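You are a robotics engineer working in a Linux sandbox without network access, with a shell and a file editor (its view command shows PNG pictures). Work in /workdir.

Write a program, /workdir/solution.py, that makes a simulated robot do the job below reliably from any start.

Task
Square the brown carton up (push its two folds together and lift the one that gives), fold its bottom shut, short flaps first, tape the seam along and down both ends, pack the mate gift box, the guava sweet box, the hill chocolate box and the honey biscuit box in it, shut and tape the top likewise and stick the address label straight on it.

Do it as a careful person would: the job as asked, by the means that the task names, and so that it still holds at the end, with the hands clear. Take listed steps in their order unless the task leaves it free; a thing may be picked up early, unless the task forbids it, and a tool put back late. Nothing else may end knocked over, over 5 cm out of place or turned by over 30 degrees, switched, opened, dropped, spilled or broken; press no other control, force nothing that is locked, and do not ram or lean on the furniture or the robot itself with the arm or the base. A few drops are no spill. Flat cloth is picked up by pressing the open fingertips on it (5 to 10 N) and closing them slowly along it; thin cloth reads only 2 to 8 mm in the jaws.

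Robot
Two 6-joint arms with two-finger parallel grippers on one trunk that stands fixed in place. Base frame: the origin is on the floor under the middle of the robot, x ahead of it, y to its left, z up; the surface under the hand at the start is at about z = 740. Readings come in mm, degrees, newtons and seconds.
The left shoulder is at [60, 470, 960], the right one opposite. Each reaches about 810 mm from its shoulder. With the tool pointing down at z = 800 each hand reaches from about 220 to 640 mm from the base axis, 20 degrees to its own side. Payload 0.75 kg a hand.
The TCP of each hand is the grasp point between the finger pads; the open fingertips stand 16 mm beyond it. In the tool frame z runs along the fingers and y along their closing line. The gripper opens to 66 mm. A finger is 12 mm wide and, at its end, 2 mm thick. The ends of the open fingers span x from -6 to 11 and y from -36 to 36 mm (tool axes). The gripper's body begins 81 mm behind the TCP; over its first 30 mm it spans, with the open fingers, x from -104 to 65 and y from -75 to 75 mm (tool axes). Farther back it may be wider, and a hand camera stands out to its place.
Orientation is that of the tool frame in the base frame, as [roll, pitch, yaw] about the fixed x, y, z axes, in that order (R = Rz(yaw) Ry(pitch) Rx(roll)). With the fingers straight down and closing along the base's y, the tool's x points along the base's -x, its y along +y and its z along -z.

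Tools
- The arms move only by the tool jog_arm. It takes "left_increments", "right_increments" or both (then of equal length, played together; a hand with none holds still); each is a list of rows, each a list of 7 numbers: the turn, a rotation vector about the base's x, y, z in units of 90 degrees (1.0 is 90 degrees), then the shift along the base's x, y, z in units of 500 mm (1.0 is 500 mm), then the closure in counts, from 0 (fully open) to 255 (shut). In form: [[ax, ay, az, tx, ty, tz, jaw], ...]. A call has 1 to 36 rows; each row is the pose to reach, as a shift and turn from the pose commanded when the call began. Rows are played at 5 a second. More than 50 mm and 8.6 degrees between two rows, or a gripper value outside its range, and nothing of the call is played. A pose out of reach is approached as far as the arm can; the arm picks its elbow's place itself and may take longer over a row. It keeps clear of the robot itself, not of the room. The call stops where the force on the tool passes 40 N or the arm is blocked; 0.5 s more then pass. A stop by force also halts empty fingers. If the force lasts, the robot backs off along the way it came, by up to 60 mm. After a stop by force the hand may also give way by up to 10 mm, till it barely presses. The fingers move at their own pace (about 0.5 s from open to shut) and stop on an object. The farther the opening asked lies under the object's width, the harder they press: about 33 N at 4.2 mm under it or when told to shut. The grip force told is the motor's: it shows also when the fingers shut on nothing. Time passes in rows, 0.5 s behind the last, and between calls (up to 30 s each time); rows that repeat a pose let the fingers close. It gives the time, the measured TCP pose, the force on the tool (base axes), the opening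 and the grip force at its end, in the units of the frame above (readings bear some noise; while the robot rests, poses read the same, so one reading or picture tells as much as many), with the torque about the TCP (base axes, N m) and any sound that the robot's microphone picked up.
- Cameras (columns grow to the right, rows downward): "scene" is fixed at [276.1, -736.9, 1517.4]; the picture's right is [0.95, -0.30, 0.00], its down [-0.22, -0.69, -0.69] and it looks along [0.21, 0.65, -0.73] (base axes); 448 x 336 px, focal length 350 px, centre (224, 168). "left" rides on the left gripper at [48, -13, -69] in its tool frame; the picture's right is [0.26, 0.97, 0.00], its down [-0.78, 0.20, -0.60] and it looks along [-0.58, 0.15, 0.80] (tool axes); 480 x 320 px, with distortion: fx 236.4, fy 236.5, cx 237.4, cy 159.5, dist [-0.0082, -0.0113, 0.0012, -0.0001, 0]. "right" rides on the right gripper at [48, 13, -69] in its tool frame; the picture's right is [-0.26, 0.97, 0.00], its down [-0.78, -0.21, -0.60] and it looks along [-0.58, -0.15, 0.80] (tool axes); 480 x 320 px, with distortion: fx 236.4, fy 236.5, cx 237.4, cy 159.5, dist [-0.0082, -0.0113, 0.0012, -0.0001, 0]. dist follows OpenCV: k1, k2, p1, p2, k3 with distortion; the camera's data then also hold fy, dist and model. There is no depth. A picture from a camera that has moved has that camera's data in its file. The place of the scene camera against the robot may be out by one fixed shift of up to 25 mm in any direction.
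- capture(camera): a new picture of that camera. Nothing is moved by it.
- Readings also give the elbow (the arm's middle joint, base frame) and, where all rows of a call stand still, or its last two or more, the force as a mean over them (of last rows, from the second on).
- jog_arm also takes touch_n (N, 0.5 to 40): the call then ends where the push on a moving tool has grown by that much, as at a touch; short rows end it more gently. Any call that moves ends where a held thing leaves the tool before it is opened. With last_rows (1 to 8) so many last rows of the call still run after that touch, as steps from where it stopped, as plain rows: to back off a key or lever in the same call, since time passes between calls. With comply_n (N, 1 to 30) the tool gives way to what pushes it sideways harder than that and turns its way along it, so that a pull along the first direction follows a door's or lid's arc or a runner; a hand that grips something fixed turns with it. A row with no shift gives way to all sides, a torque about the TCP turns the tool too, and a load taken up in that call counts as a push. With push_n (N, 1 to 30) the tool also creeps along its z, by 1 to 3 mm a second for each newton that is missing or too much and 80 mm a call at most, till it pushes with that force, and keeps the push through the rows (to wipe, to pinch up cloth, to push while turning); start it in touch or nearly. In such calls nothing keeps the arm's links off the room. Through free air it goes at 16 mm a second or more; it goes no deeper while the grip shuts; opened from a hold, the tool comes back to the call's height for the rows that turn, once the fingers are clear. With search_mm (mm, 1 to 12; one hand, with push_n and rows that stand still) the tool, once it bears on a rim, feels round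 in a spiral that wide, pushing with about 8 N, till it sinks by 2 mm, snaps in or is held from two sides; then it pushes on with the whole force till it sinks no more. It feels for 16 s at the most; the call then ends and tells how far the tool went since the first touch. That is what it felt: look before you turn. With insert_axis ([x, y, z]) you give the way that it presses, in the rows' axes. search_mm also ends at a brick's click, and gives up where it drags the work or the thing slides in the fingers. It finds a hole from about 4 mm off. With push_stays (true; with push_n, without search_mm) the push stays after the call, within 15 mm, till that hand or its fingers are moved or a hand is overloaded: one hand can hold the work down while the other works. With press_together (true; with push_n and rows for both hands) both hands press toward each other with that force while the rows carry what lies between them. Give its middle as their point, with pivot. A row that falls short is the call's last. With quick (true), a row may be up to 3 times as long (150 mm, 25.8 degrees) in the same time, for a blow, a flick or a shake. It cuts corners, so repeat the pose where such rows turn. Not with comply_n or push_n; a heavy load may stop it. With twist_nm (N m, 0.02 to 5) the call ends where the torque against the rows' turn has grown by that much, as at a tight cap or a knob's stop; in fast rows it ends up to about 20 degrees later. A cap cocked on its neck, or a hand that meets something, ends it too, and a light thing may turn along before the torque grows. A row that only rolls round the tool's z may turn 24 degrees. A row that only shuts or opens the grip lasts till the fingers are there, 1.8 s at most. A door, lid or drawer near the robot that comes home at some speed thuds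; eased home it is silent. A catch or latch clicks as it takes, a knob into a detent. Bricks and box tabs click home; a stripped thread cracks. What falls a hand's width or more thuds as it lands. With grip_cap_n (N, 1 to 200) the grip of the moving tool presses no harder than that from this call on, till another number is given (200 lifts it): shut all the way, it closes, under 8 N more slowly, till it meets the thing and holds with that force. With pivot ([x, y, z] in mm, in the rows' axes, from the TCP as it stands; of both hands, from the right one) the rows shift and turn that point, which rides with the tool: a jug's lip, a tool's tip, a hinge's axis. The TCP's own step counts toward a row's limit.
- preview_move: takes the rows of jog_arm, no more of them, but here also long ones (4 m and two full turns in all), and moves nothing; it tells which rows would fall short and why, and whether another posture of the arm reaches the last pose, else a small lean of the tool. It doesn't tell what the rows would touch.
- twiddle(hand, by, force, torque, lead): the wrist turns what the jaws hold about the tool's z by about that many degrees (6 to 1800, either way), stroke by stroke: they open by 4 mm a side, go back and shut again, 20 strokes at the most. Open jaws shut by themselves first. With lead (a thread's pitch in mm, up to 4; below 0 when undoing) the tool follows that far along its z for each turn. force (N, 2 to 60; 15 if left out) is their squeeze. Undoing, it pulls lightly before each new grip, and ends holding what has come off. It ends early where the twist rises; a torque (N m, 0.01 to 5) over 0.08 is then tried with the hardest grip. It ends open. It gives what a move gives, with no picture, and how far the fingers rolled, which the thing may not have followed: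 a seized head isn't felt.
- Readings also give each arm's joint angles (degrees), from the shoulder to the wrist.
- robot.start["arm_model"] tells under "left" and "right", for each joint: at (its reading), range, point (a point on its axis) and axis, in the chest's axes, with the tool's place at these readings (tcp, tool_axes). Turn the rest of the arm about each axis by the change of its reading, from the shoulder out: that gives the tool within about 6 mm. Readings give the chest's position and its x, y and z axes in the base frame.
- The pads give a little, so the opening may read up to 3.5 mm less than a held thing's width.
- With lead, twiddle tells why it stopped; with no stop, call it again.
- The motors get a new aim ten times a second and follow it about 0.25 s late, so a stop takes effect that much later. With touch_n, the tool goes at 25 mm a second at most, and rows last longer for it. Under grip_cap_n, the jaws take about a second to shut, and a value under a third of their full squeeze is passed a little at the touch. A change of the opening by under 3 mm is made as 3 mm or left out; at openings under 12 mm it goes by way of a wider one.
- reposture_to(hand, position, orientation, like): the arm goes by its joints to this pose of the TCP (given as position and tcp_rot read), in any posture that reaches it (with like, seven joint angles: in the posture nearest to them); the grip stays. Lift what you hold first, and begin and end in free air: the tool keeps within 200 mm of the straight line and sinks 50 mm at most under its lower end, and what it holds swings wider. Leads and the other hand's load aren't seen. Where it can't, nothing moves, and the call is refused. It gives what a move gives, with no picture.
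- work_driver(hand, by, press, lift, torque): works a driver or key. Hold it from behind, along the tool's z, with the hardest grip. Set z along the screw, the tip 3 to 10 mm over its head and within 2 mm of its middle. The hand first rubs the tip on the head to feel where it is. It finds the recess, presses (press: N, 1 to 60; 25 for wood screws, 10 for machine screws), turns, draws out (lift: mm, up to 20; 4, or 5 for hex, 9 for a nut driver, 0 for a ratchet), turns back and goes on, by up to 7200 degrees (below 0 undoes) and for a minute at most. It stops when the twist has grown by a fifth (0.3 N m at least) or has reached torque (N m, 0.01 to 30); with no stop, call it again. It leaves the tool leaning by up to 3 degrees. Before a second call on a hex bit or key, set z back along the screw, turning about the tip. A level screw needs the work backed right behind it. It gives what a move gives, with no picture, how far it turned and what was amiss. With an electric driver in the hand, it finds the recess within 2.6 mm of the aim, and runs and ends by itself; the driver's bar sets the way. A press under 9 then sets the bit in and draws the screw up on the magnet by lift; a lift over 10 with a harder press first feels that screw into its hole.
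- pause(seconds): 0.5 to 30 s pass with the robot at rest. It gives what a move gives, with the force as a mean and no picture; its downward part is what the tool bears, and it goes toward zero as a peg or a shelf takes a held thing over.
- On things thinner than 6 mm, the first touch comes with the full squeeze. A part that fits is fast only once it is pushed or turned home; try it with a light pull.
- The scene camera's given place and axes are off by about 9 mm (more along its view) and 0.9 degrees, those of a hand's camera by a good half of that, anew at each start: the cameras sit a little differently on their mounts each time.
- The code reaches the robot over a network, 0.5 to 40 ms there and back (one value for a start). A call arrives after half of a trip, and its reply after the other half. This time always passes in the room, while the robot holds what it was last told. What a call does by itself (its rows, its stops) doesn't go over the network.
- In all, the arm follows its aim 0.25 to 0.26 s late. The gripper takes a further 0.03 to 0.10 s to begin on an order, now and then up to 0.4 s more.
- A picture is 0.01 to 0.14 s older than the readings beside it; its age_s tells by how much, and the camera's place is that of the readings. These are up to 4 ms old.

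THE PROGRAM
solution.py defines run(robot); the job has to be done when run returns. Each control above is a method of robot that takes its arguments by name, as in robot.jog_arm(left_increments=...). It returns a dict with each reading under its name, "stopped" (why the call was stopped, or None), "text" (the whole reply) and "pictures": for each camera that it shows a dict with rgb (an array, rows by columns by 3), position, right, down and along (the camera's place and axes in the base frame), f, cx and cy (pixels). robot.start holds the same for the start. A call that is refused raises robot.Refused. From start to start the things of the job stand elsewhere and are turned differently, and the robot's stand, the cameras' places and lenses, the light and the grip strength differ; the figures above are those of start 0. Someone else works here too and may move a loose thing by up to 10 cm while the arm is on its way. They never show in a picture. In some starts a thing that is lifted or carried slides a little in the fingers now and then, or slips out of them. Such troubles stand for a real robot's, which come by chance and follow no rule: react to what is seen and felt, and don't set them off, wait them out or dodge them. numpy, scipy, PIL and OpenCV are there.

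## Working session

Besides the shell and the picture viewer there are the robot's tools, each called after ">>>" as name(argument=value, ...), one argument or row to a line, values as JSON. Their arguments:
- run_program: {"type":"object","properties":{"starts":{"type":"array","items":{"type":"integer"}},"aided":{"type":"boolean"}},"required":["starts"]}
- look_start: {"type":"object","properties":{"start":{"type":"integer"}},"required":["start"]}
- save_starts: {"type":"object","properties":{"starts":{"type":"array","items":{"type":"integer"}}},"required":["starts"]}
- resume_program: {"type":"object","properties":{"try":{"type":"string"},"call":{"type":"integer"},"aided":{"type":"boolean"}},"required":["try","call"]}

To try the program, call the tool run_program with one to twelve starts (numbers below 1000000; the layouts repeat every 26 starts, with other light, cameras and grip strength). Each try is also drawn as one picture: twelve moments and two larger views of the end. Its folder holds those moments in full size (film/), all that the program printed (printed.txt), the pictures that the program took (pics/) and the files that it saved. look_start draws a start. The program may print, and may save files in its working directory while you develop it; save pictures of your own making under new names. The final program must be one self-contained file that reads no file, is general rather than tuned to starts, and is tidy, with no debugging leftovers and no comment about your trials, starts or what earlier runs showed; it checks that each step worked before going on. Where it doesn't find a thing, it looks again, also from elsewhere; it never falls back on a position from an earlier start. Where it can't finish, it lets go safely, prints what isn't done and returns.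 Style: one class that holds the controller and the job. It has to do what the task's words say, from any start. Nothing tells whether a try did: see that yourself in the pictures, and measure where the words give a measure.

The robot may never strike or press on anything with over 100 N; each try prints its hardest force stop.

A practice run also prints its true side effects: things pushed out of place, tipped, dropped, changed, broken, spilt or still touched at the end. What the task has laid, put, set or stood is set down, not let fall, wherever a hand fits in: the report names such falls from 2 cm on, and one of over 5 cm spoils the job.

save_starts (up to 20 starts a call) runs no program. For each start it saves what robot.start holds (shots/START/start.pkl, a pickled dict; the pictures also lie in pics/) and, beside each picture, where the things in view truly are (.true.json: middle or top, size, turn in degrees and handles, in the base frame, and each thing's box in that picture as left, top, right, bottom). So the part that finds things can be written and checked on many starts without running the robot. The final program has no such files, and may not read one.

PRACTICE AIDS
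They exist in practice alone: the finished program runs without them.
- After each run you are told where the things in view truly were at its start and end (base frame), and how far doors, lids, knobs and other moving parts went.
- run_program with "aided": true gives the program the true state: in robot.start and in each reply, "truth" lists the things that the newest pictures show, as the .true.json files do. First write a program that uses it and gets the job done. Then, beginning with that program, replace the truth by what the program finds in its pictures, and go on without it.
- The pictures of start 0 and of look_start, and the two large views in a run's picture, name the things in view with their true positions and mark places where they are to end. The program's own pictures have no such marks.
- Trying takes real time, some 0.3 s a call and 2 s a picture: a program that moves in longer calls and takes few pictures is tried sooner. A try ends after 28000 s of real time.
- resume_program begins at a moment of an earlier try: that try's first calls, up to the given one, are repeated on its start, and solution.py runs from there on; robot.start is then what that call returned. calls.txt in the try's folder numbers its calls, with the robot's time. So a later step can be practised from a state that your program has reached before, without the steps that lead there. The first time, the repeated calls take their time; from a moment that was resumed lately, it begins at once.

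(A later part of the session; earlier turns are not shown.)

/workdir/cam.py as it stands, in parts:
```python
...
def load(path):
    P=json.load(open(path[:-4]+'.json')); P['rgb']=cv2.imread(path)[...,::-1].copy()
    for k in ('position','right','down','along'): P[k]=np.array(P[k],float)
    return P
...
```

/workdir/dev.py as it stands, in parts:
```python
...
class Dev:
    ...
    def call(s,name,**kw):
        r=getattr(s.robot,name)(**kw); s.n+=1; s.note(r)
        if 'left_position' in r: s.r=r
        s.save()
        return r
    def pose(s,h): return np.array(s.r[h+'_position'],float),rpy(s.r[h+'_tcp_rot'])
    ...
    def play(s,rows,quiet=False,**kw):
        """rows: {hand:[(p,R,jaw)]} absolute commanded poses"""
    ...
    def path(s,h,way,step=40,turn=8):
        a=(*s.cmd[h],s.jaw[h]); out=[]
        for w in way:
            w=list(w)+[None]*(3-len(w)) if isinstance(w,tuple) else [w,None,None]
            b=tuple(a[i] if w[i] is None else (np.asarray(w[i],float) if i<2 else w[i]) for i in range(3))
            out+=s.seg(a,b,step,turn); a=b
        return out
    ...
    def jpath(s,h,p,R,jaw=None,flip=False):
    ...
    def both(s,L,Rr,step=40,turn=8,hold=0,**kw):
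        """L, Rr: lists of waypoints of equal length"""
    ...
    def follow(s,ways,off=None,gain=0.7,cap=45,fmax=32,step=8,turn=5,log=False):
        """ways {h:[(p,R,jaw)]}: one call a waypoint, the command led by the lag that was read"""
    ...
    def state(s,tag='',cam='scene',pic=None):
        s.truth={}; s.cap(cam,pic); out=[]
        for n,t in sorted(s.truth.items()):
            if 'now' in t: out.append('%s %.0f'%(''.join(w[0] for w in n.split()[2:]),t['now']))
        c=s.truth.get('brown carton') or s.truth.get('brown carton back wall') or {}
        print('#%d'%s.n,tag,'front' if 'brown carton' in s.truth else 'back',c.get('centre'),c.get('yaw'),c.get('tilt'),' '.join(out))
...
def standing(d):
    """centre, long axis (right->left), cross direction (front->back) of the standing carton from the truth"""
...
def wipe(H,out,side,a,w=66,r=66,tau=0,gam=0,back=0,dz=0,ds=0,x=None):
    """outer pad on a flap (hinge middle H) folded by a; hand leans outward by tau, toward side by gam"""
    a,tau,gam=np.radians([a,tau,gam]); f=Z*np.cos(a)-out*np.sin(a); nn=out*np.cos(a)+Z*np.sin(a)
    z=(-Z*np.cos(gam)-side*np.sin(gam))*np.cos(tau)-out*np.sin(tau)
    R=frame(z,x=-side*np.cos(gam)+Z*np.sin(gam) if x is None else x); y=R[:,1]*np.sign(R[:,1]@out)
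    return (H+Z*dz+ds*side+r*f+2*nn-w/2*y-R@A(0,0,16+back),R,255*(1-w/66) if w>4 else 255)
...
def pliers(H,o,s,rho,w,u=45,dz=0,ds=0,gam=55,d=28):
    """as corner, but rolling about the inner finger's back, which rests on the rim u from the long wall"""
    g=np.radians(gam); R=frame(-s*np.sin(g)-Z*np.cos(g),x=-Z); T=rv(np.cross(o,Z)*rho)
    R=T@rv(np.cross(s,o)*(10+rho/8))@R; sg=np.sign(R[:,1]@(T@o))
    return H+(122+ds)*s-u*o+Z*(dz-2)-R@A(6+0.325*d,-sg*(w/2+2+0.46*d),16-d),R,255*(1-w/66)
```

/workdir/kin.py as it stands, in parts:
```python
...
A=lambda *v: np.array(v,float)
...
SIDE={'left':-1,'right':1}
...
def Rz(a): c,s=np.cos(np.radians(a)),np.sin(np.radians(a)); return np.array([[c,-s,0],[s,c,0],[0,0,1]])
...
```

```bash
cd /workdir && ls && cat solution.py && cat dev.py
```

```text
__pycache__
cam.py
dev.py
dry.py
fric.py
kin.py
mont.py
pics
runs
shots
solution.py
start0
tr.py
view
vw.py
import sys; sys.path.insert(0,'/workdir')
from dev import *
def run(robot):
    d=Dev(robot,(50,105))
    c,n=A(387,-93,927),Rz(58)@X; l=np.cross(Z,n)
    d.call('pause',seconds=3)
    d.cmd={h:d.pose(h) for h in SIDE}
    def P(h,rho,w,**k):
        out=-SIDE[h]*n
        return pliers(c+87*out,out,-SIDE[h]*l,rho,w,**k)
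    d.both(*[[(d.c(h)+Z*6,None,120),(d.c(h)+Z*20-SIDE[h]*l*55,None,60),d.c(h)+Z*110-SIDE[h]*l*55] for h in SIDE],step=15,quiet=True); d.state('out',pic='a0')
    try: c,l,n=standing(d); n=np.cross(l,Z); c=c+927*Z
    except Exception: pass
    print(c,l)
    def W(h,a,w,**k):
        out=-SIDE[h]*n
        return wipe(c+87*out,out,-SIDE[h]*l,a,w,gam=20,x=-SIDE[h]*l,**k)
    d.play({h:d.jpath(h,*W(h,5,60,back=70,tau=25,ds=20)) for h in SIDE},quiet=True)
    d.both(*[[W(h,5,60,back=b,tau=25,ds=10) for b in (40,0)] for h in SIDE],step=20,quiet=True); d.state('in',pic='b0')
    off=None
    for k,seq in enumerate([((20,55),(32,50)),((46,44),(60,40)),((75,36),(90,36),)]):
        off=d.follow({h:[W(h,a,w,tau=25,r=60,ds=5+a/2.2) for a,w in seq] for h in SIDE},off,log=True,gain=0.5,fmax=26); d.state('%d'%seq[-1][0],pic='b%d'%(k+1))
        if not off: break
import re, glob, os, sys, time, pickle, json
import numpy as np, cv2
from kin import *
np.set_printoptions(precision=1,suppress=True,linewidth=200)
class Dev:
    def __init__(s,robot,src=None):
        s.robot=robot; s.r=robot.start; s.n=0; s.loose=True
        s.truth={}
        if src:
            st=pickle.load(open(glob.glob('/workdir/runs/%03d_start%d/state.pkl'%(src[0],startno()))[0],'rb'))
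            s.hist={k:v for k,v in st.items() if k<=src[1]}
            s.n=src[1]; s.cmd,s.jaw,s.r=pickle.loads(st[src[1]])
        else:
            s.hist={}
            s.cmd={h:s.pose(h) for h in SIDE}; s.jaw={h:0 for h in SIDE}
        s.note(robot.start)
    def note(s,r):
        for t in r.get('truth',[]) or []: s.truth[t['name']]=t
    def save(s):
        s.hist[s.n]=pickle.dumps((s.cmd,s.jaw,{k:v for k,v in s.r.items() if k not in('pictures','truth','text')}))
        pickle.dump(s.hist,open('state.pkl','wb'))
    def call(s,name,**kw):
        r=getattr(s.robot,name)(**kw); s.n+=1; s.note(r)
        if 'left_position' in r: s.r=r
        s.save()
        return r
    def pose(s,h): return np.array(s.r[h+'_position'],float),rpy(s.r[h+'_tcp_rot'])
    def q(s,h): return np.delete(s.r[h+'_joint angles'],2)
    def show(s,h,tag=''):
        p,R=s.pose(h); c,C=s.cmd[h]
        print('#%d %s %s p'%(s.n,tag,h[0]),p,'e',p-c,logr(R@C.T),'F',np.array(s.r.get(h+'_mean force',s.r[h+'_force'])),'w',s.r[h+'_grip_width'],'q',np.round(s.q(h)).astype(int))
    def cap(s,cam,name=None):
        r=s.call('capture',camera=cam); P=r['pictures'][cam]; s.last=r
        if name: cv2.imwrite(name+'.png',P['rgb'][...,::-1])
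        return P
    def play(s,rows,quiet=False,**kw):
        """rows: {hand:[(p,R,jaw)]} absolute commanded poses"""
        n=max(len(v) for v in rows.values())
        rows={h:list(v)+[v[-1]]*(n-len(v)) for h,v in rows.items()}
        for a in range(0,n,36):
            args={}; c0=dict(s.cmd)
            for h,v in rows.items():
                c,C=s.cmd[h]
                args[h+'_increments']=[[*map(float,logr(R@C.T)/90),*map(float,(p-c)/500),float(j)] for p,R,j in v[a:a+36]]
            r=s.call('jog_arm',**args,**kw)
            for h,v in rows.items():
                p,R,j=v[a:a+36][-1]; s.cmd[h]=(p,R); s.jaw[h]=j
            if r['stopped']:
                if not(quiet and 'as was asked' in r['stopped']): print('  STOP',r['stopped'].replace("the commanded pose now lies on the row's line, as far along as the tool got",'~').replace('the force on the tool changed by as much as was asked','touch'))
                for h,v in rows.items():
                    P=np.array([c0[h][0]]+[w[0] for w in v[a:a+36]]); Rs=[c0[h][1]]+[w[1] for w in v[a:a+36]]
                    m=re.search(r'row (\d+)',r['stopped']); k=int(m.group(1)) if m else len(P)-1
                    k=min(k,len(P)-1); u=P[k]-P[k-1]; p=s.pose(h)[0]
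                    if "row's line" in r['stopped']:
                        s.cmd[h]=(P[k-1]+u*((p-P[k-1])@u/max(u@u,1e-6)),Rs[k])
                    else: s.cmd[h]=s.pose(h)
            extra=[l for l in r['text'].split('\n') if not l.startswith(('left_','right_','chest','time_s','left joints','right joints','stopped in'))]
            extra=[l for l in extra if not l.startswith('stops so far')]
            if extra: print('  ',extra)
            if any('out of reach' in l for l in extra): raise RuntimeError('out of reach')
            s.save()
            if r['stopped'] and 'held thing left' in r['stopped'] and s.loose:
                k=int(re.search(r'row (\d+)',r['stopped']).group(1)); rest={h:v[min(a+k-1,n-1):] for h,v in rows.items()}
                m=max(len(s.seg((*s.cmd[h],0),v[0],20,6)) for h,v in rest.items())
                return s.play({h:s.seg((*s.cmd[h],0),v[0],n=m)+v[1:] for h,v in rest.items()},quiet,**kw)
            if r['stopped']: break
        if not quiet:
            for h in rows: s.show(h)
        return r
    def seg(s,a,b,step=40,turn=8,n=None):
        (p,R,j),(p2,R2,j2)=a,b
        w=logr(R2@R.T)
        if n is None: n=max(1,int(np.ceil(max(np.linalg.norm(p2-p)/step,np.linalg.norm(w)/turn))))
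        return [(p+(p2-p)*k/n,rv(w*k/n)@R,j2) for k in range(1,n+1)]
    def path(s,h,way,step=40,turn=8):
        a=(*s.cmd[h],s.jaw[h]); out=[]
        for w in way:
            w=list(w)+[None]*(3-len(w)) if isinstance(w,tuple) else [w,None,None]
            b=tuple(a[i] if w[i] is None else (np.asarray(w[i],float) if i<2 else w[i]) for i in range(3))
            out+=s.seg(a,b,step,turn); a=b
        return out
    def go(s,h,*way,step=40,turn=8,hold=0,**kw):
        rows=s.path(h,way,step,turn); rows+=[rows[-1]]*hold
        return s.play({h:rows},**kw)
    def jpath(s,h,p,R,jaw=None,flip=False):
        q0=s.q(h); q0i=ik(h,*s.cmd[h],flip=q0[4]<0)
        if q0i is not None and np.abs(q0i-q0).max()<30: q0=q0i
        q1=ik(h,p,R,flip)
        if margin(q1)<0: print('  UNREACHABLE',h,p,q1)
        j=s.jaw[h] if jaw is None else jaw
        for n in range(1,200):
            P=[fk(h,q0+(q1-q0)*k/n) for k in range(0,n+1)]
            if all(np.linalg.norm(a[0]-b[0])<48 and np.linalg.norm(logr(a[1]@b[1].T))<8.3 for a,b in zip(P,P[1:])): break
        return s.seg((*s.cmd[h],j),(*P[1],j),48,8.3)+[(a,b,j) for a,b in P[2:]]
    def jgo(s,h,p,R,jaw=None,flip=False,hold=0,**kw):
        rows=s.jpath(h,np.asarray(p,float),R,jaw,flip); rows+=[rows[-1]]*hold
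        return s.play({h:rows},**kw)
    def repost(s,h,p,R,jaw=None,flip=False):
        q=ik(h,p,R,flip)
        r=s.call('reposture_to',hand=h,position=[float(v) for v in p],orientation=[float(v) for v in torpy(R)],like=[float(v) for v in np.insert(q,2,0)])
        s.cmd[h]=(np.asarray(p,float),R); s.save()
        if r['stopped']: print('  STOP',r['stopped'])
        s.show(h,'repost')
    def grip(s,h,j,n=3,**kw):
        return s.play({h:[(*s.cmd[h],j)]*n},**kw)
    def lookpose(s,h,eye,at,up=None,tilt=18,roll=0):
        """tool pose whose camera is at eye and sees 'at' tilt degrees off the tool's z"""
        d=unit(np.asarray(at,float)-eye)
        if up is None: up=shoulder(h)-eye; up[2]=-400
        R=frame(d,x=up)@Rz(roll)@Ry(tilt)
        return np.asarray(eye,float)-R@A(48,13*SIDE[h],-69),R
    def carton(s):
        out=[]
        for n,t in sorted(s.truth.items()):
            if 'now' in t: out.append('%s %.0f'%(''.join(w[0] for w in n.split()[2:]),t['now']))
        c=s.truth.get('brown carton',{})
        print('  carton',c.get('centre'),'yaw',c.get('yaw'),'tilt',c.get('tilt'),' '.join(out))

    def both(s,L,Rr,step=40,turn=8,hold=0,**kw):
        """L, Rr: lists of waypoints of equal length"""
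        rows={'left':[],'right':[]}; a={h:(*s.cmd[h],s.jaw[h]) for h in rows}
        for wl,wr in zip(L,Rr):
            b={}
            for h,w in (('left',wl),('right',wr)):
                w=list(w)+[None]*(3-len(w)) if isinstance(w,tuple) else [w,None,None]
                b[h]=tuple(a[h][i] if w[i] is None else (np.asarray(w[i],float) if i<2 else w[i]) for i in range(3))
            n=max(len(s.seg(a[h],b[h],step,turn)) for h in rows)
            for h in rows: rows[h]+=s.seg(a[h],b[h],n=n)
            a=b
        for h in rows: rows[h]+=[rows[h][-1]]*hold
        return s.play(rows,**kw)
    def c(s,h): return s.cmd[h][0]
    def tip(s,h,t): p,R=s.pose(h); return p+R@t
    def settle(s,goals,tol=1.0,n=5,rot=True):
        """goals {h:(p,R)}: corrects the command till the reading is at the goal"""
        for k in range(n):
            rows={}; bad=False
            for h,(p,R) in goals.items():
                m,M=s.pose(h); c,C=s.cmd[h]; e=p-m; w=logr(R@M.T)*rot
                bad|=np.linalg.norm(e)>tol
                rows[h]=s.seg((c,C,s.jaw[h]),(c+e,rv(w)@C,s.jaw[h]))
            if not bad: return
            s.play(rows,quiet=True)
    def follow(s,ways,off=None,gain=0.7,cap=45,fmax=32,step=8,turn=5,log=False):
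        """ways {h:[(p,R,jaw)]}: one call a waypoint, the command led by the lag that was read"""
        off=off or {h:np.zeros(3) for h in ways}
        for k in range(len(next(iter(ways.values())))):
            b={h:(v[k][0]+off[h],v[k][1],v[k][2] if len(v[k])>2 else s.jaw[h]) for h,v in ways.items()}
            n=max(len(s.seg((*s.cmd[h],0),b[h],step,turn)) for h in b)
            r=s.play({h:s.seg((*s.cmd[h],s.jaw[h]),b[h],n=n) for h in b},quiet=True)
            for h,v in ways.items():
                e=v[k][0]-s.pose(h)[0]; o=off[h]+gain*e; off[h]=o*min(1,cap/np.linalg.norm(o+1e-9))
                if log: print('   #%d'%s.n,h[0],'miss',-e,'off',off[h],'F',s.F(h))
            if r['stopped'] or max(np.linalg.norm(s.F(h)) for h in ways)>fmax: print('   follow ended'); return None
        return off
    def touch(s,h,u,dist=40,n=5):
        u=unit(u); p0=s.pose(h)[0]
        for k in range(6):
            a=s.pose(h)[0]; rest=dist-(a-p0)@u
            r=s.go(h,s.c(h)+u*max(rest,12),step=5,touch_n=n,quiet=True)
            if not r['stopped']: return False
            if k and (s.pose(h)[0]-a)@u<1.5: return True
    def ang(s,n): 
        t=s.truth.get('brown carton '+n); return t['now'] if t else float('nan')
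    def state(s,tag='',cam='scene',pic=None):
        s.truth={}; s.cap(cam,pic); out=[]
        for n,t in sorted(s.truth.items()):
            if 'now' in t: out.append('%s %.0f'%(''.join(w[0] for w in n.split()[2:]),t['now']))
        c=s.truth.get('brown carton') or s.truth.get('brown carton back wall') or {}
        print('#%d'%s.n,tag,'front' if 'brown carton' in s.truth else 'back',c.get('centre'),c.get('yaw'),c.get('tilt'),' '.join(out))
    def F(s,h): return np.array(s.r.get(h+'_mean force',s.r[h+'_force']))
def startno(): return int(os.getcwd().split('start')[-1])
def gunR(e,t=-X):
    e=np.radians(e); gx=-(np.cos(e)*t+np.sin(e)*Z); gy=-np.sin(e)*t+np.cos(e)*Z
    return np.column_stack([gx,gy,np.cross(gx,gy)])
FL=np.diag([-1.,1,-1])
def gunpose(P,e,t=-X,gx=-52,beta=0):
    G=gunR(e,t); return np.asarray(P,float)-G@A(141.5-gx,-33.5,0),G@Ry(-beta)@FL
def wallpose(h,C,G,phi,gap,ds=35,tau=30,da=0,cam=1):
    """both fingertips across an end wall; G=(axis bottom->top, long to the left, front->back)"""
    a,l,n=G.T; sg=-SIDE[h]; phi,tau=np.radians([phi,tau])
    w=n*np.sin(phi)-l*np.cos(phi); o=sg*(l*np.sin(phi)+n*np.cos(phi))
    z=-o*np.cos(tau)+a*np.sin(tau); R=frame(z,x=cam*a)
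    return C+sg*(118+gap)*l+2*o+ds*w+da*a-R@A(0,0,16),R
def flappose(H,out,a,gam,r=64,dl=0,back=0,cam=1):
    """pinch of a standing flap with hinge middle H, outward normal out, folded inward by a;
    the hand leans by gam toward Z x out, its camera to that side (cam=1) or the other"""
    out=unit(out); l=np.cross(Z,out); a,g=np.radians([a,gam]); f=Z*np.cos(a)-out*np.sin(a)
    z=-f*np.cos(g)-l*np.sin(g)
    return H+r*f+dl*l-back*z,frame(z,x=cam*l)
def standing(d):
    """centre, long axis (right->left), cross direction (front->back) of the standing carton from the truth"""
    P={}
    for k in ('left','right','front','back'):
        t=d.truth.get('brown carton' if k=='front' else 'brown carton %s wall'%k)
        if t: P[k]=A(*t['centre'][:2],0); continue
        for e in ('bottom','top'):
            t=d.truth.get('brown carton %s %s flap'%(k,e))
            if t: P[k]=A(*t['pivot'][:2],0)
    c=np.mean([(P[a]+P[b])/2 for a,b in (('left','right'),('front','back')) if a in P and b in P],0)
    l=unit(P['left']-c if 'left' in P else c-P['right']); w=unit(P['back']-c if 'back' in P else c-P['front'])
    return c,l,w
def wipe(H,out,side,a,w=66,r=66,tau=0,gam=0,back=0,dz=0,ds=0,x=None):
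    """outer pad on a flap (hinge middle H) folded by a; hand leans outward by tau, toward side by gam"""
    a,tau,gam=np.radians([a,tau,gam]); f=Z*np.cos(a)-out*np.sin(a); nn=out*np.cos(a)+Z*np.sin(a)
    z=(-Z*np.cos(gam)-side*np.sin(gam))*np.cos(tau)-out*np.sin(tau)
    R=frame(z,x=-side*np.cos(gam)+Z*np.sin(gam) if x is None else x); y=R[:,1]*np.sign(R[:,1]@out)
    return (H+Z*dz+ds*side+r*f+2*nn-w/2*y-R@A(0,0,16+back),R,255*(1-w/66) if w>4 else 255)
def corner(H,o,s,rho,w,dz=0,ds=0,do=0,gam=55,skew=12,d=44):
    """the jaws round the end of a long flap (hinge middle H, outward o), the inner finger on the short flap at end s"""
    g=np.radians(gam); R=frame(-s*np.sin(g)-Z*np.cos(g),x=-Z)
    R=rv(np.cross(o,Z)*rho)@rv(np.cross(s,o)*skew)@R
    sg=np.sign(R[:,1]@(rv(np.cross(o,Z)*rho)@o))
    Q=H+(122+ds)*s+(do-3)*o+Z*(dz-2+(2+0.5*(d-ds))*np.sin(np.radians(rho)))
    return Q-R@A(6+0.325*d,-sg*w/2,16-d),R,255*(1-w/66)
def pliers(H,o,s,rho,w,u=45,dz=0,ds=0,gam=55,d=28):
    """as corner, but rolling about the inner finger's back, which rests on the rim u from the long wall"""
    g=np.radians(gam); R=frame(-s*np.sin(g)-Z*np.cos(g),x=-Z); T=rv(np.cross(o,Z)*rho)
    R=T@rv(np.cross(s,o)*(10+rho/8))@R; sg=np.sign(R[:,1]@(T@o))
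    return H+(122+ds)*s-u*o+Z*(dz-2)-R@A(6+0.325*d,-sg*(w/2+2+0.46*d),16-d),R,255*(1-w/66)
```

```bash
cd /workdir && cat kin.py && cat dry.py && cat vw.py && cat tr.py && cat cam.py && ls runs | tail -20
```

```text
import numpy as np
from scipy.spatial.transform import Rotation as Rot
A=lambda *v: np.array(v,float)
X,Y,Z=np.eye(3)
SIDE={'left':-1,'right':1}
LO=A(-175,-104,33,-175,-105,-175); HI=A(175,70,178,175,126,175)
def rpy(a): return Rot.from_euler('xyz',a,degrees=True).as_matrix()
def torpy(R): return Rot.from_matrix(R).as_euler('xyz',degrees=True)
def rv(v): return Rot.from_rotvec(np.radians(np.asarray(v,float))).as_matrix()
def logr(R): return np.degrees(Rot.from_matrix(R).as_rotvec())
def Rx(a): c,s=np.cos(np.radians(a)),np.sin(np.radians(a)); return np.array([[1,0,0],[0,c,-s],[0,s,c]])
def Ry(a): c,s=np.cos(np.radians(a)),np.sin(np.radians(a)); return np.array([[c,0,s],[0,1,0],[-s,0,c]])
def Rz(a): c,s=np.cos(np.radians(a)),np.sin(np.radians(a)); return np.array([[c,-s,0],[s,c,0],[0,0,1]])
def unit(v):
    v=np.asarray(v,float); return v/np.linalg.norm(v)
def frame(z,y=None,x=None):
    z=unit(z)
    if y is None: y=np.cross(z,np.asarray(x,float))
    y=np.asarray(y,float); y=unit(y-z*(y@z)); return np.column_stack([np.cross(y,z),y,z])
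def wrap(a): return (a+180)%360-180
L1=np.hypot(300,60); OFF=np.degrees(np.arctan2(60,300)); L2=300.; L3=199.7
def shoulder(h): return A(60,-470*SIDE[h],960)
def fk(h,q,full=False):
    s=SIDE[h]; B=Rz(s*q[0]); E=shoulder(h)+B@Ry(q[1]+OFF)@Z*L1
    F=B@Ry(q[1]+q[2]); W=E+F@Z*L2
    R=F@Rz(s*q[3])@Ry(q[4])@Rz(s*q[5]); p=W+R@Z*L3
    return (p,R,E,W) if full else (p,R)
def ik(h,p,R,flip=False):
    s=SIDE[h]; W=np.asarray(p,float)-R@Z*L3-shoulder(h)
    az=np.degrees(np.arctan2(W[1],W[0])); r=np.hypot(W[0],W[1]); d=np.linalg.norm(W)
    c=(d*d-L1*L1-L2*L2)/(2*L1*L2)
    if abs(c)>1: return None
    bend=np.arccos(c); a=np.degrees(np.arctan2(r,W[2])-np.arctan2(L2*np.sin(bend),L1+L2*np.cos(bend)))
    q2=a-OFF; q3=np.degrees(bend)+OFF
    M=(Rz(az)@Ry(q2+q3)).T@R
    q5=np.degrees(np.arccos(np.clip(M[2,2],-1,1))); q4=np.degrees(np.arctan2(M[1,2],M[0,2])); q6=np.degrees(np.arctan2(M[2,1],-M[2,0]))
    if flip: q4,q5,q6=wrap(q4+180),-q5,wrap(q6+180)
    return A(s*az,q2,q3,s*q4,q5,s*q6)
def margin(q): return -99 if q is None else min((q-LO).min(),(HI-q).min())
if __name__=='__main__':
    import pickle
    for s in (0,5,9):
      d=pickle.load(open(f'shots/{s}/start.pkl','rb'))
      for h in SIDE:
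        q=np.delete(d[h+'_joint angles'],2); p,R=fk(h,q)
        print(np.round(p-d[h+'_position'],1),np.round(logr(R@rpy(d[h+'_tcp_rot']).T),2),np.round(ik(h,d[h+'_position'],rpy(d[h+'_tcp_rot']))-q,2))
# kinematic dry run of solution.py: python3 dry.py START [RUN CALL]
import warnings; warnings.simplefilter("ignore")
import sys,os,pickle,glob,runpy,numpy as np
sys.path.insert(0,'/workdir')
from kin import *
from tr import T
n=int(sys.argv[1])
class Mock:
    class Refused(Exception): pass
    def __init__(s):
        s.start=pickle.load(open(f'/workdir/shots/{n%26}/start.pkl','rb'))
        s.truth=list(T[n%26].values())+[dict(name='red tape gun',centre=[480,-560,769],yaw=10,tilt=0,foot_top_z=[740,798])]
        s.start['truth']=s.truth
        s.r={k:v for k,v in s.start.items() if k!='pictures'}
        s.cmd={h:(np.array(s.r[h+'_position']),rpy(s.r[h+'_tcp_rot'])) for h in SIDE}
        if len(sys.argv)>2:
            st=pickle.load(open(glob.glob('/workdir/runs/%03d_start%d/state.pkl'%(int(sys.argv[2]),n))[0],'rb'))
            s.cmd,_,r=pickle.loads(st[int(sys.argv[3])]); s.r.update(r); s.cmd=dict(s.cmd)
        s.t=0;s.k=0;s.pics=0
    def out(s): s.k+=1; return dict(s.r,stopped=None,text='',truth=s.truth,time_s=s.t)
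    def jog_arm(s,**kw):
        for h in SIDE:
            rows=kw.get(h+'_increments')
            if not rows: continue
            c,C=s.cmd[h]; prev=(c,C); bad=None; hit=None; pv=np.array(kw.get('pivot',(0,0,0)),float)
            for w in rows:
                D=rv(np.array(w[:3])*90); p,R=c+np.array(w[3:6])*500+pv-D@pv,D@C
                if not kw.get('quick') and (np.linalg.norm(p-prev[0])>50 or np.linalg.norm(logr(R@prev[1].T))>8.6): print('DRY: row too long',s.k+1,h)
                prev=(p,R); q0=np.delete(s.r[h+'_joint angles'],2); c_=[ik(h,p,R,f) for f in (0,1)]
                if c_[0] is None: bad=(p,None); continue
                q=min((q0+wrap(v-q0) for v in c_),key=lambda v:np.abs(v-q0).sum())
                if margin(q)<3: bad=(p,q)
                s.r[h+'_joint angles']=np.insert(np.clip(q,LO,HI),2,0)
                Wp=fk(h,q,1)[3]
                for nm,pt in (('wrist',Wp-Z*35),('lump',p+R@A(-120,0,-95)),('lump',p+R@A(-120,0,-140)),('cam',p+R@A(72,0,-69)),('rail',p+R@A(0,75,-95)-Z*20*(1-abs(R[2,1]))),('rail',p+R@A(0,-75,-95)-Z*20*(1-abs(R[2,1])))):
                    if pt[2]<742 or (pt[0]<195 and pt[2]<838): hit=(nm,np.round(pt))
            if hit: print('DRY: hits table/platform in call',s.k+1,h,hit)
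            if bad: print('DRY: out of reach in call',s.k+1,h,np.round(bad[0]),None if bad[1] is None else np.round(bad[1]))
            s.r[h+'_grip_width']=max(3,66*(1-w[6]/255)); s.cmd[h]=prev; s.r[h+'_position']=prev[0]; s.r[h+'_tcp_rot']=torpy(prev[1]); L=len(rows)
        s.t+=L*0.2+0.5
        return s.out()
    def reposture_to(s,hand,position,orientation,like):
        h=hand; s.cmd[h]=(np.array(position),rpy(orientation)); s.r[h+'_position']=position; s.r[h+'_tcp_rot']=orientation; s.r[h+'_joint angles']=like; s.t+=4
        if margin(np.delete(like,2))<3: print('DRY: reposture out of reach',h,np.round(like))
        return s.out()
    def capture(s,camera): s.pics+=1; return dict(s.out(),pictures={camera:s.start['pictures'][camera]})
    def pause(s,seconds): s.t+=seconds; return s.out()
m=Mock(); os.makedirs(f'/tmp/dry_start{n}',exist_ok=True); os.chdir(f'/tmp/dry_start{n}')
import io,contextlib
buf=io.StringIO()
try:
    with contextlib.redirect_stdout(buf): runpy.run_path('/workdir/solution.py')['run'](m)
finally:
    print('\n'.join(l for l in buf.getvalue().split('\n') if 'DRY' in l or 'UNREACH' in l)); print('calls',m.k,'time',round(m.t),'pics',m.pics)
import sys,cv2,numpy as np,glob
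# usage: vw.py run cols scale name1 name2 ...   (names ending with ~ are turned by 180)
def main(run,cols,scale,names,out='view/a.png'):
    import os
    if os.path.exists(out): os.remove(out)
    R=glob.glob('/workdir/runs/%03d_%s'%(int(run.split('_')[0]),'start'+run.split('_')[1] if '_' in run else '*'))[0]+'/'
    fs=[]
    for n in names:
        fl=n.endswith('~'); n=n.rstrip('~')
        fs+=[(f,fl) for f in sorted(glob.glob(R+n+'.png'))]
    ims=[]
    for f,fl in fs:
        i=cv2.imread(f)
        if fl: i=np.ascontiguousarray(i[::-1,::-1])
        i=cv2.resize(i,None,fx=scale,fy=scale,interpolation=cv2.INTER_CUBIC if scale>1 else cv2.INTER_AREA)
        cv2.putText(i,f.split('/')[-1][:-4],(3,14),cv2.FONT_HERSHEY_SIMPLEX,0.5,(0,255,255),1); ims.append(i)
    h=max(i.shape[0] for i in ims); w=max(i.shape[1] for i in ims)
    M=np.zeros(((len(ims)+cols-1)//cols*h,cols*w,3),np.uint8)
    for k,i in enumerate(ims):
        r,c=divmod(k,cols); M[r*h:r*h+i.shape[0],c*w:c*w+i.shape[1]]=i
    cv2.imwrite(out,M)
if __name__=='__main__': main(sys.argv[1],int(sys.argv[2]),float(sys.argv[3]),sys.argv[4:])
import json,glob,pickle
names=set()
T={}
for s in range(26):
    T[s]={}
    for c in ['scene','left','right']:
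        for t in json.load(open(f'shots/{s}/pics/000_{c}.true.json'))['things']:
            T[s][t['name']]=t; names.add(t['name'])
if __name__=='__main__':
    print(sorted(names))
    for s in range(26):
        d=pickle.load(open(f'shots/{s}/start.pkl','rb'))
        def f(n):
            t=T[s].get(n)
            if not t: return '-'
            return '%d,%d,%d/%d'%(*t['centre'],t['yaw'])
        print(s,'|',f('brown carton'),'|',f('tape gun'),'|',f('label feeder'),'|',f('address label'),'|',f('mate gift box'),f('guava sweet box'),f('hill chocolate box'),f('honey biscuit box'),'| sh',d['arm_model']['left']['point'][1],d['arm_model']['right']['point'][1],d['chest position'])
import json,glob,cv2,numpy as np
def load(path):
    P=json.load(open(path[:-4]+'.json')); P['rgb']=cv2.imread(path)[...,::-1].copy()
    for k in ('position','right','down','along'): P[k]=np.array(P[k],float)
    return P
def pics(run,pat='*'):
    return [load(f) for f in sorted(glob.glob('/workdir/runs/%03d_*/pics/%s.png'%(run,pat)))]
def K(P): return np.array([[P['f'],0,P['cx']],[0,P.get('fy',P['f']),P['cy']],[0,0,1]])
def D(P): return np.array(P.get('dist',np.zeros(5)),float)
def Rc(P): return np.column_stack([P['right'],P['down'],P['along']])
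def proj(P,pts):
    pts=np.asarray(pts,float); c=(pts.reshape(-1,3)-P['position'])@Rc(P)
    z=np.maximum(c[:,2],1e-3); x,y=c[:,0]/z,c[:,1]/z; k1,k2,p1,p2,k3=D(P); r=np.minimum(x*x+y*y,2.5)
    g=1+k1*r+k2*r*r+k3*r**3
    xd=x*g+2*p1*x*y+p2*(r+2*x*x); yd=y*g+p1*(r+2*y*y)+2*p2*x*y
    k=K(P); return np.stack([k[0,0]*xd+k[0,2],k[1,1]*yd+k[1,2]],-1).reshape(pts.shape[:-1]+(2,))
def ray(P,uv):
    uv=np.asarray(uv,float); n=cv2.undistortPoints(uv.reshape(-1,1,2),K(P),D(P)).reshape(-1,2)
    return (np.column_stack([n,np.ones(len(n))])@Rc(P).T).reshape(uv.shape[:-1]+(3,))
def onz(P,uv,z):
    d=ray(P,uv); return P['position']+d*((z-P['position'][2])/d[...,2])[...,None]
def ortho(P,o,ex,ey,xr,yr,s=2):
    xs=np.arange(xr[0],xr[1],1/s); ys=np.arange(yr[1],yr[0],-1/s)
    G=np.asarray(o,float)+xs[None,:,None]*np.asarray(ex,float)+ys[:,None,None]*np.asarray(ey,float)
    uv=proj(P,G).astype(np.float32)
    return cv2.remap(P['rgb'],uv[...,0],uv[...,1],cv2.INTER_CUBIC)
def grid(im,xr,yr,s,step=20):
    im=im.copy()
    for x in range(int(np.ceil(xr[0]/step))*step,int(xr[1]),step):
        u=int((x-xr[0])*s); im[:,u]=im[:,u]//2+100; cv2.putText(im,str(x),(u+1,10),0,0.35,(255,255,0),1)
    for y in range(int(np.ceil(yr[0]/step))*step+step,int(yr[1]),step):
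        v=int((yr[1]-y)*s); im[v]=im[v]//2+100; cv2.putText(im,str(y),(1,v-1),0,0.35,(255,255,0),1)
    return im
def save(n,im): cv2.imwrite('/workdir/view/'+n+'.png',np.ascontiguousarray(im[...,::-1]))
032_start13
033_start13
034_start13
035_start13
036_start13
037_start13
038_start13
039_start13
040_start13
041_start13
042_start13
043_start13
044_start13
045_start13
046_start13
047_start13
048_start13
049_start13
050_start13
051_start13
```

View /workdir/start0/pics/000_scene.png

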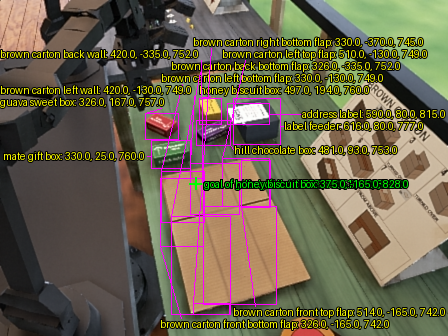

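```bash
cd /workdir && cat runs/050_start13/printed.txt | tail -40; ls runs/050_start13 runs/050_start13/film; python3 -c "
import json
for t in json.load(open('shots/13/pics/000_scene.true.json'))['things']: print(t)
"
```

```text
#89  r p [287.2 -82.2 994.8] e [4.1 1.1 1.8] [0.5 1.6 0.5] F [ 0.3 -0.5  3.4] w 2.5 q [ 55   8  94  12  63 -34]
#93 moved back [445.0, -46.0, 876.0] None None bbf 0 btf 1 bw 92 fbf 2 lbf 77 ltf -0 lw 88 rbf 74 rtf -0 rw 88
[ 379.5 -102.8  927. ] [-0.7  0.7  0. ]
#96  l p [380.6  21.6 940.7] e [ 2.7 -1.6 12.2] [-1.6  0.2 -0.9] F [-0.2  1.2  4.9] w 65.5 q [ 57  17 108 -80   7  65]
#96  r p [ 386.6 -225.6  945. ] e [ 5.5  3.1 16.5] [2.3 0.7 0.7] F [-0.5 -4.1 17. ] w 64.4 q [  16   28   90   47   94 -107]
#97 down front [316.0, -158.0, 876.0] -47.0 90 bbf 0 bw 92 fbf 0 lbf 108 ltf -0 lw 88 rbf 108 rtf -0 rw 88
#99 30 front [319.0, -155.0, 876.0] -48.0 90 bbf 5 bw 92 fbf 5 lbf 105 ltf -0 lw 88 rbf 104 rtf -0 rw 88
#101 45 front [323.0, -159.0, 876.0] -44.0 90 bbf 23 bw 92 fbf 26 lbf 104 ltf -0 lw 88 rbf 104 rtf -0 rw 88
#102  l p [367.3  14.7 933.7] e [24.4 19.5  5.2] [-0.9  2.1  3.1] F [ 0.8 11.1  6.2] w 21.6 q [ 70  24 100 -80  42  37]
#102  r p [ 417.5 -201.   943.2] e [ 1.4 -0.3 14.7] [2.9 1.1 0.6] F [-12.9  -8.2  15.7] w 20.9 q [ 21  50  54  45 121 -59]
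#103 60 front [337.0, -165.0, 876.0] -33.0 90 bbf 34 btf 6 bw 92 fbf 34 lbf 98 lw 88 rbf 115 rtf -0 rw 88
#104  l p [366.9  14.5 932.9] e [27.7 20.9  9.5] [-4.7  3.6  5.4] F [ 1.3 12.1 10.5] w 20.9 q [ 72  27  98 -82  49  35]
#104  r p [ 421.9 -198.5  942.4] e [ 2.1  0.6 19. ] [ 6.9 -2.   1.3] F [-12.3 -10.7  15.1] w 20.2 q [ 22  55  46  47 127 -50]
#105 72 front [339.0, -165.0, 876.0] -32.0 90 bbf 41 btf 7 bw 92 fbf 41 lbf 141 lw 88 rbf 159 rtf -0 rw 88
runs/050_start13:
a0.png
a1.png
a2.png
a3.png
a4.png
a5.png
calls.txt
film
film.png
pics
printed.txt
solution.py
state.pkl

runs/050_start13/film:
00_88s.png
01_118s.png
02_120s.png
03_126s.png
04_134s.png
05_134s.png
06_140s.png
07_142s.png
08_143s.png
09_145s.png
10_147s.png
11_147s.png
{'name': 'brown carton', 'centre': [417.0, -67.0, 742.0], 'size': [240.0, 101.0, 4.0], 'yaw': -90.0, 'tilt': 0, 'foot_top_z': [740.0, 743.0], 'box': [204, 194, 244, 204]}
{'name': 'mate gift box', 'centre': [360.0, 134.0, 760.0], 'size': [105.0, 55.0, 40.0], 'yaw': 50.0, 'tilt': 0, 'foot_top_z': [740.0, 780.0], 'box': [213, 203, 264, 249]}
{'name': 'brown carton inside', 'top': [372.0, -67.0, 828.0], 'size': [228.0, 158.0], 'yaw': -90.0}
{'name': 'guava sweet box', 'centre': [309.0, 264.0, 757.0], 'size': [90.0, 54.0, 34.0], 'yaw': -138.0, 'tilt': 0, 'foot_top_z': [740.0, 774.0], 'box': [223, 258, 273, 305]}
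{'name': 'hill chocolate box', 'centre': [490.0, 172.0, 753.0], 'size': [100.0, 48.0, 26.0], 'yaw': -16.0, 'tilt': 0, 'foot_top_z': [740.0, 766.0], 'box': [157, 209, 204, 248]}
{'name': 'honey biscuit box', 'centre': [434.0, 314.0, 760.0], 'size': [85.0, 55.0, 40.0], 'yaw': -30.0, 'tilt': 0, 'foot_top_z': [740.0, 780.0], 'box': [158, 261, 206, 315]}
{'name': 'address label', 'centre': [613.0, 115.0, 815.0], 'size': [76.0, 114.0, 0.0], 'yaw': -76.0, 'tilt': 0, 'foot_top_z': [814.0, 816.0], 'box': [110, 170, 163, 195]}
{'name': 'brown carton left bottom flap', 'centre': [327.0, -31.0, 749.0], 'handles': [[292.0, -58.0, 750.0]], 'moves': 'turns', 'axis': [-0.01, -1.0, 0.03], 'pivot': [370.0, -32.0, 749.0], 'now': 0.0, 'shut_open': [90.0, 0.0], 'box': [242, 156, 287, 209]}
{'name': 'brown carton front bottom flap', 'centre': [323.0, -66.0, 742.0], 'handles': [[288.0, -27.0, 742.0]], 'moves': 'turns', 'axis': [0.01, 1.0, 0.0], 'pivot': [366.0, -67.0, 742.0], 'now': 0.0, 'shut_open': [90.0, 0.0], 'box': [244, 155, 290, 210]}
{'name': 'brown carton left wall', 'centre': [417.0, -32.0, 749.0], 'moves': 'turns', 'axis': [-1.0, 0.01, 0.0], 'pivot': [416.0, -117.0, 750.0], 'now': 2.0, 'shut_open': [90.0, 0.0], 'box': [206, 149, 257, 203]}
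{'name': 'brown carton left top flap', 'centre': [507.0, -32.0, 749.0], 'handles': [[541.0, -33.0, 749.0]], 'moves': 'turns', 'axis': [0.01, 1.0, -0.03], 'pivot': [464.0, -32.0, 749.0], 'now': 0.0, 'shut_open': [90.0, 0.0], 'box': [175, 144, 223, 194]}
{'name': 'brown carton back bottom flap', 'centre': [322.0, -236.0, 752.0], 'handles': [[287.0, -275.0, 752.0]], 'moves': 'turns', 'axis': [-0.01, -1.0, 0.0], 'pivot': [365.0, -237.0, 752.0], 'now': 0.0, 'shut_open': [90.0, 0.0], 'box': [258, 107, 300, 161]}
{'name': 'brown carton front top flap', 'centre': [510.0, -68.0, 742.0], 'handles': [[545.0, -68.0, 742.0]], 'moves': 'turns', 'axis': [-0.01, -1.0, 0.0], 'pivot': [467.0, -67.0, 742.0], 'now': 0.0, 'shut_open': [90.0, 0.0], 'box': [173, 143, 222, 194]}
{'name': 'brown carton back wall', 'centre': [416.0, -237.0, 752.0], 'moves': 'turns', 'axis': [-1.0, 0.01, 0.0], 'pivot': [415.0, -357.0, 750.0], 'now': 178.0, 'shut_open': [90.0, 0.0], 'box': [222, 100, 267, 156]}
{'name': 'brown carton back top flap', 'centre': [509.0, -237.0, 752.0], 'handles': [[544.0, -238.0, 752.0]], 'moves': 'turns', 'axis': [0.01, 1.0, 0.0], 'pivot': [466.0, -237.0, 752.0], 'now': 0.0, 'shut_open': [90.0, 0.0], 'box': [194, 97, 242, 148]}
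{'name': 'label feeder', 'centre': [638.0, 121.0, 777.0], 'size': [120.0, 118.0, 75.0], 'yaw': -76.0, 'tilt': 0, 'foot_top_z': [740.0, 815.0], 'box': [96, 165, 154, 221]}
```

```bash
cd /workdir && cat runs/050_start13/solution.py; cat > solution.py <<'EOF'
import sys; sys.path.insert(0,'/workdir')
from dev import *
def run(robot):
    d=Dev(robot,(50,105))
    c,n=A(387,-93,927),Rz(58)@X; l=np.cross(Z,n)
    d.call('pause',seconds=3)
    d.cmd={h:d.pose(h) for h in SIDE}
    def P(h,rho,w,**k):
        out=-SIDE[h]*n
        return pliers(c+87*out,out,-SIDE[h]*l,rho,w,**k)
    d.both(*[[(d.c(h)+Z*6,None,120),(d.c(h)+Z*20-SIDE[h]*l*55,P(h,45,40)[1],60),(d.c(h)+Z*90-SIDE[h]*l*55,P(h,20,40,gam=35)[1])] for h in SIDE],step=15,quiet=True); d.state('out',pic='a0')
    if 'dry' not in os.getcwd(): c,l,n=standing(d); n=np.cross(l,Z); c=c+927*Z
    print(c,l)
    def W(h,a,w,**k):
        out=-SIDE[h]*n
        return wipe(c+87*out,out,-SIDE[h]*l,a,w,gam=20,x=-SIDE[h]*l,**k)
    d.play({h:d.jpath(h,*W(h,5,60,back=70,tau=25,ds=20)) for h in SIDE},quiet=True)
    d.both(*[[W(h,5,60,back=b,tau=25,ds=10) for b in (40,0)] for h in SIDE],step=20,quiet=True); d.state('in',pic='b0')
    off=None
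    for k,seq in enumerate([((20,55),(32,50)),((46,44),(60,40)),((75,36),(90,36),)]):
        off=d.follow({h:[W(h,a,w,tau=25,r=60,ds=5+a/2.2) for a,w in seq] for h in SIDE},off,log=True,gain=0.5,fmax=26); d.state('%d'%seq[-1][0],pic='b%d'%(k+1))
        if not off: break
EOF
python3 dry.py 13 50 105
```

```text
import sys; sys.path.insert(0,'/workdir')
from dev import *
def run(robot):
    d=Dev(robot,(47,84))
    c,n=A(371.5,-71,927),Rz(-5)@X; l=np.cross(Z,n)
    d.both(*[[d.c(h)+Z*70-SIDE[h]*Y*60] for h in SIDE],quiet=True)
    d.go('left',d.c('left')+Y*150,quiet=True)
    G=lambda c,n,back=0: flappose(c-87*n,-n,0,18,r=66,dl=20,back=back,cam=1)
    d.jgo('right',*G(c,n,80),0,quiet=True); d.go('right',G(c,n),step=25,quiet=True); d.grip('right',255)
    c2=A(376,-100,930)
    d.go('right',*[G(c+(c2-c)*k/5,Rz(-5+50*k/5)@X) for k in range(1,6)],step=15,turn=5,hold=1,quiet=True); d.grip('right',0,quiet=True)
    d.go('right',G(c2,Rz(45)@X,90),quiet=True); d.state('moved',pic='a0')
    try: c,l,n=standing(d)
    except Exception: c,l=c2*A(1,1,0),Rz(45)@Y
    n=np.cross(l,Z); c=c+927*Z; print(c,l)
    def P(h,rho,w,**k):
        out=-SIDE[h]*n
        return pliers(c+87*out,out,-SIDE[h]*l,rho,w,**k)
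    d.go('right',d.c('right')+A(60,-120,30),quiet=True)
    d.play({h:d.jpath(h,*P(h,25,66,dz=90,ds=70,u=35)) for h in SIDE},quiet=True)
    d.both(*[[P(h,20,66,dz=45,ds=25,u=38),P(h,18,66,dz=30,u=38),P(h,18,66,dz=-15,u=42)] for h in SIDE],step=20); d.state('down',pic='a1')
    for k,(rho,w,u) in enumerate(((30,58,47),(45,40,52),(60,20,52),(72,9,50))):
        d.both(*[[P(h,rho,w,dz=-15,u=u)] for h in SIDE],step=15,turn=4,quiet=k<2); d.state('%d'%rho,pic='a%d'%(k+2))
DRY: out of reach in call 2 right [ 466. -228. 1013.] [ 23.  50.  27.  25. 129. -88.]
calls 15 time 15 pics 5
```

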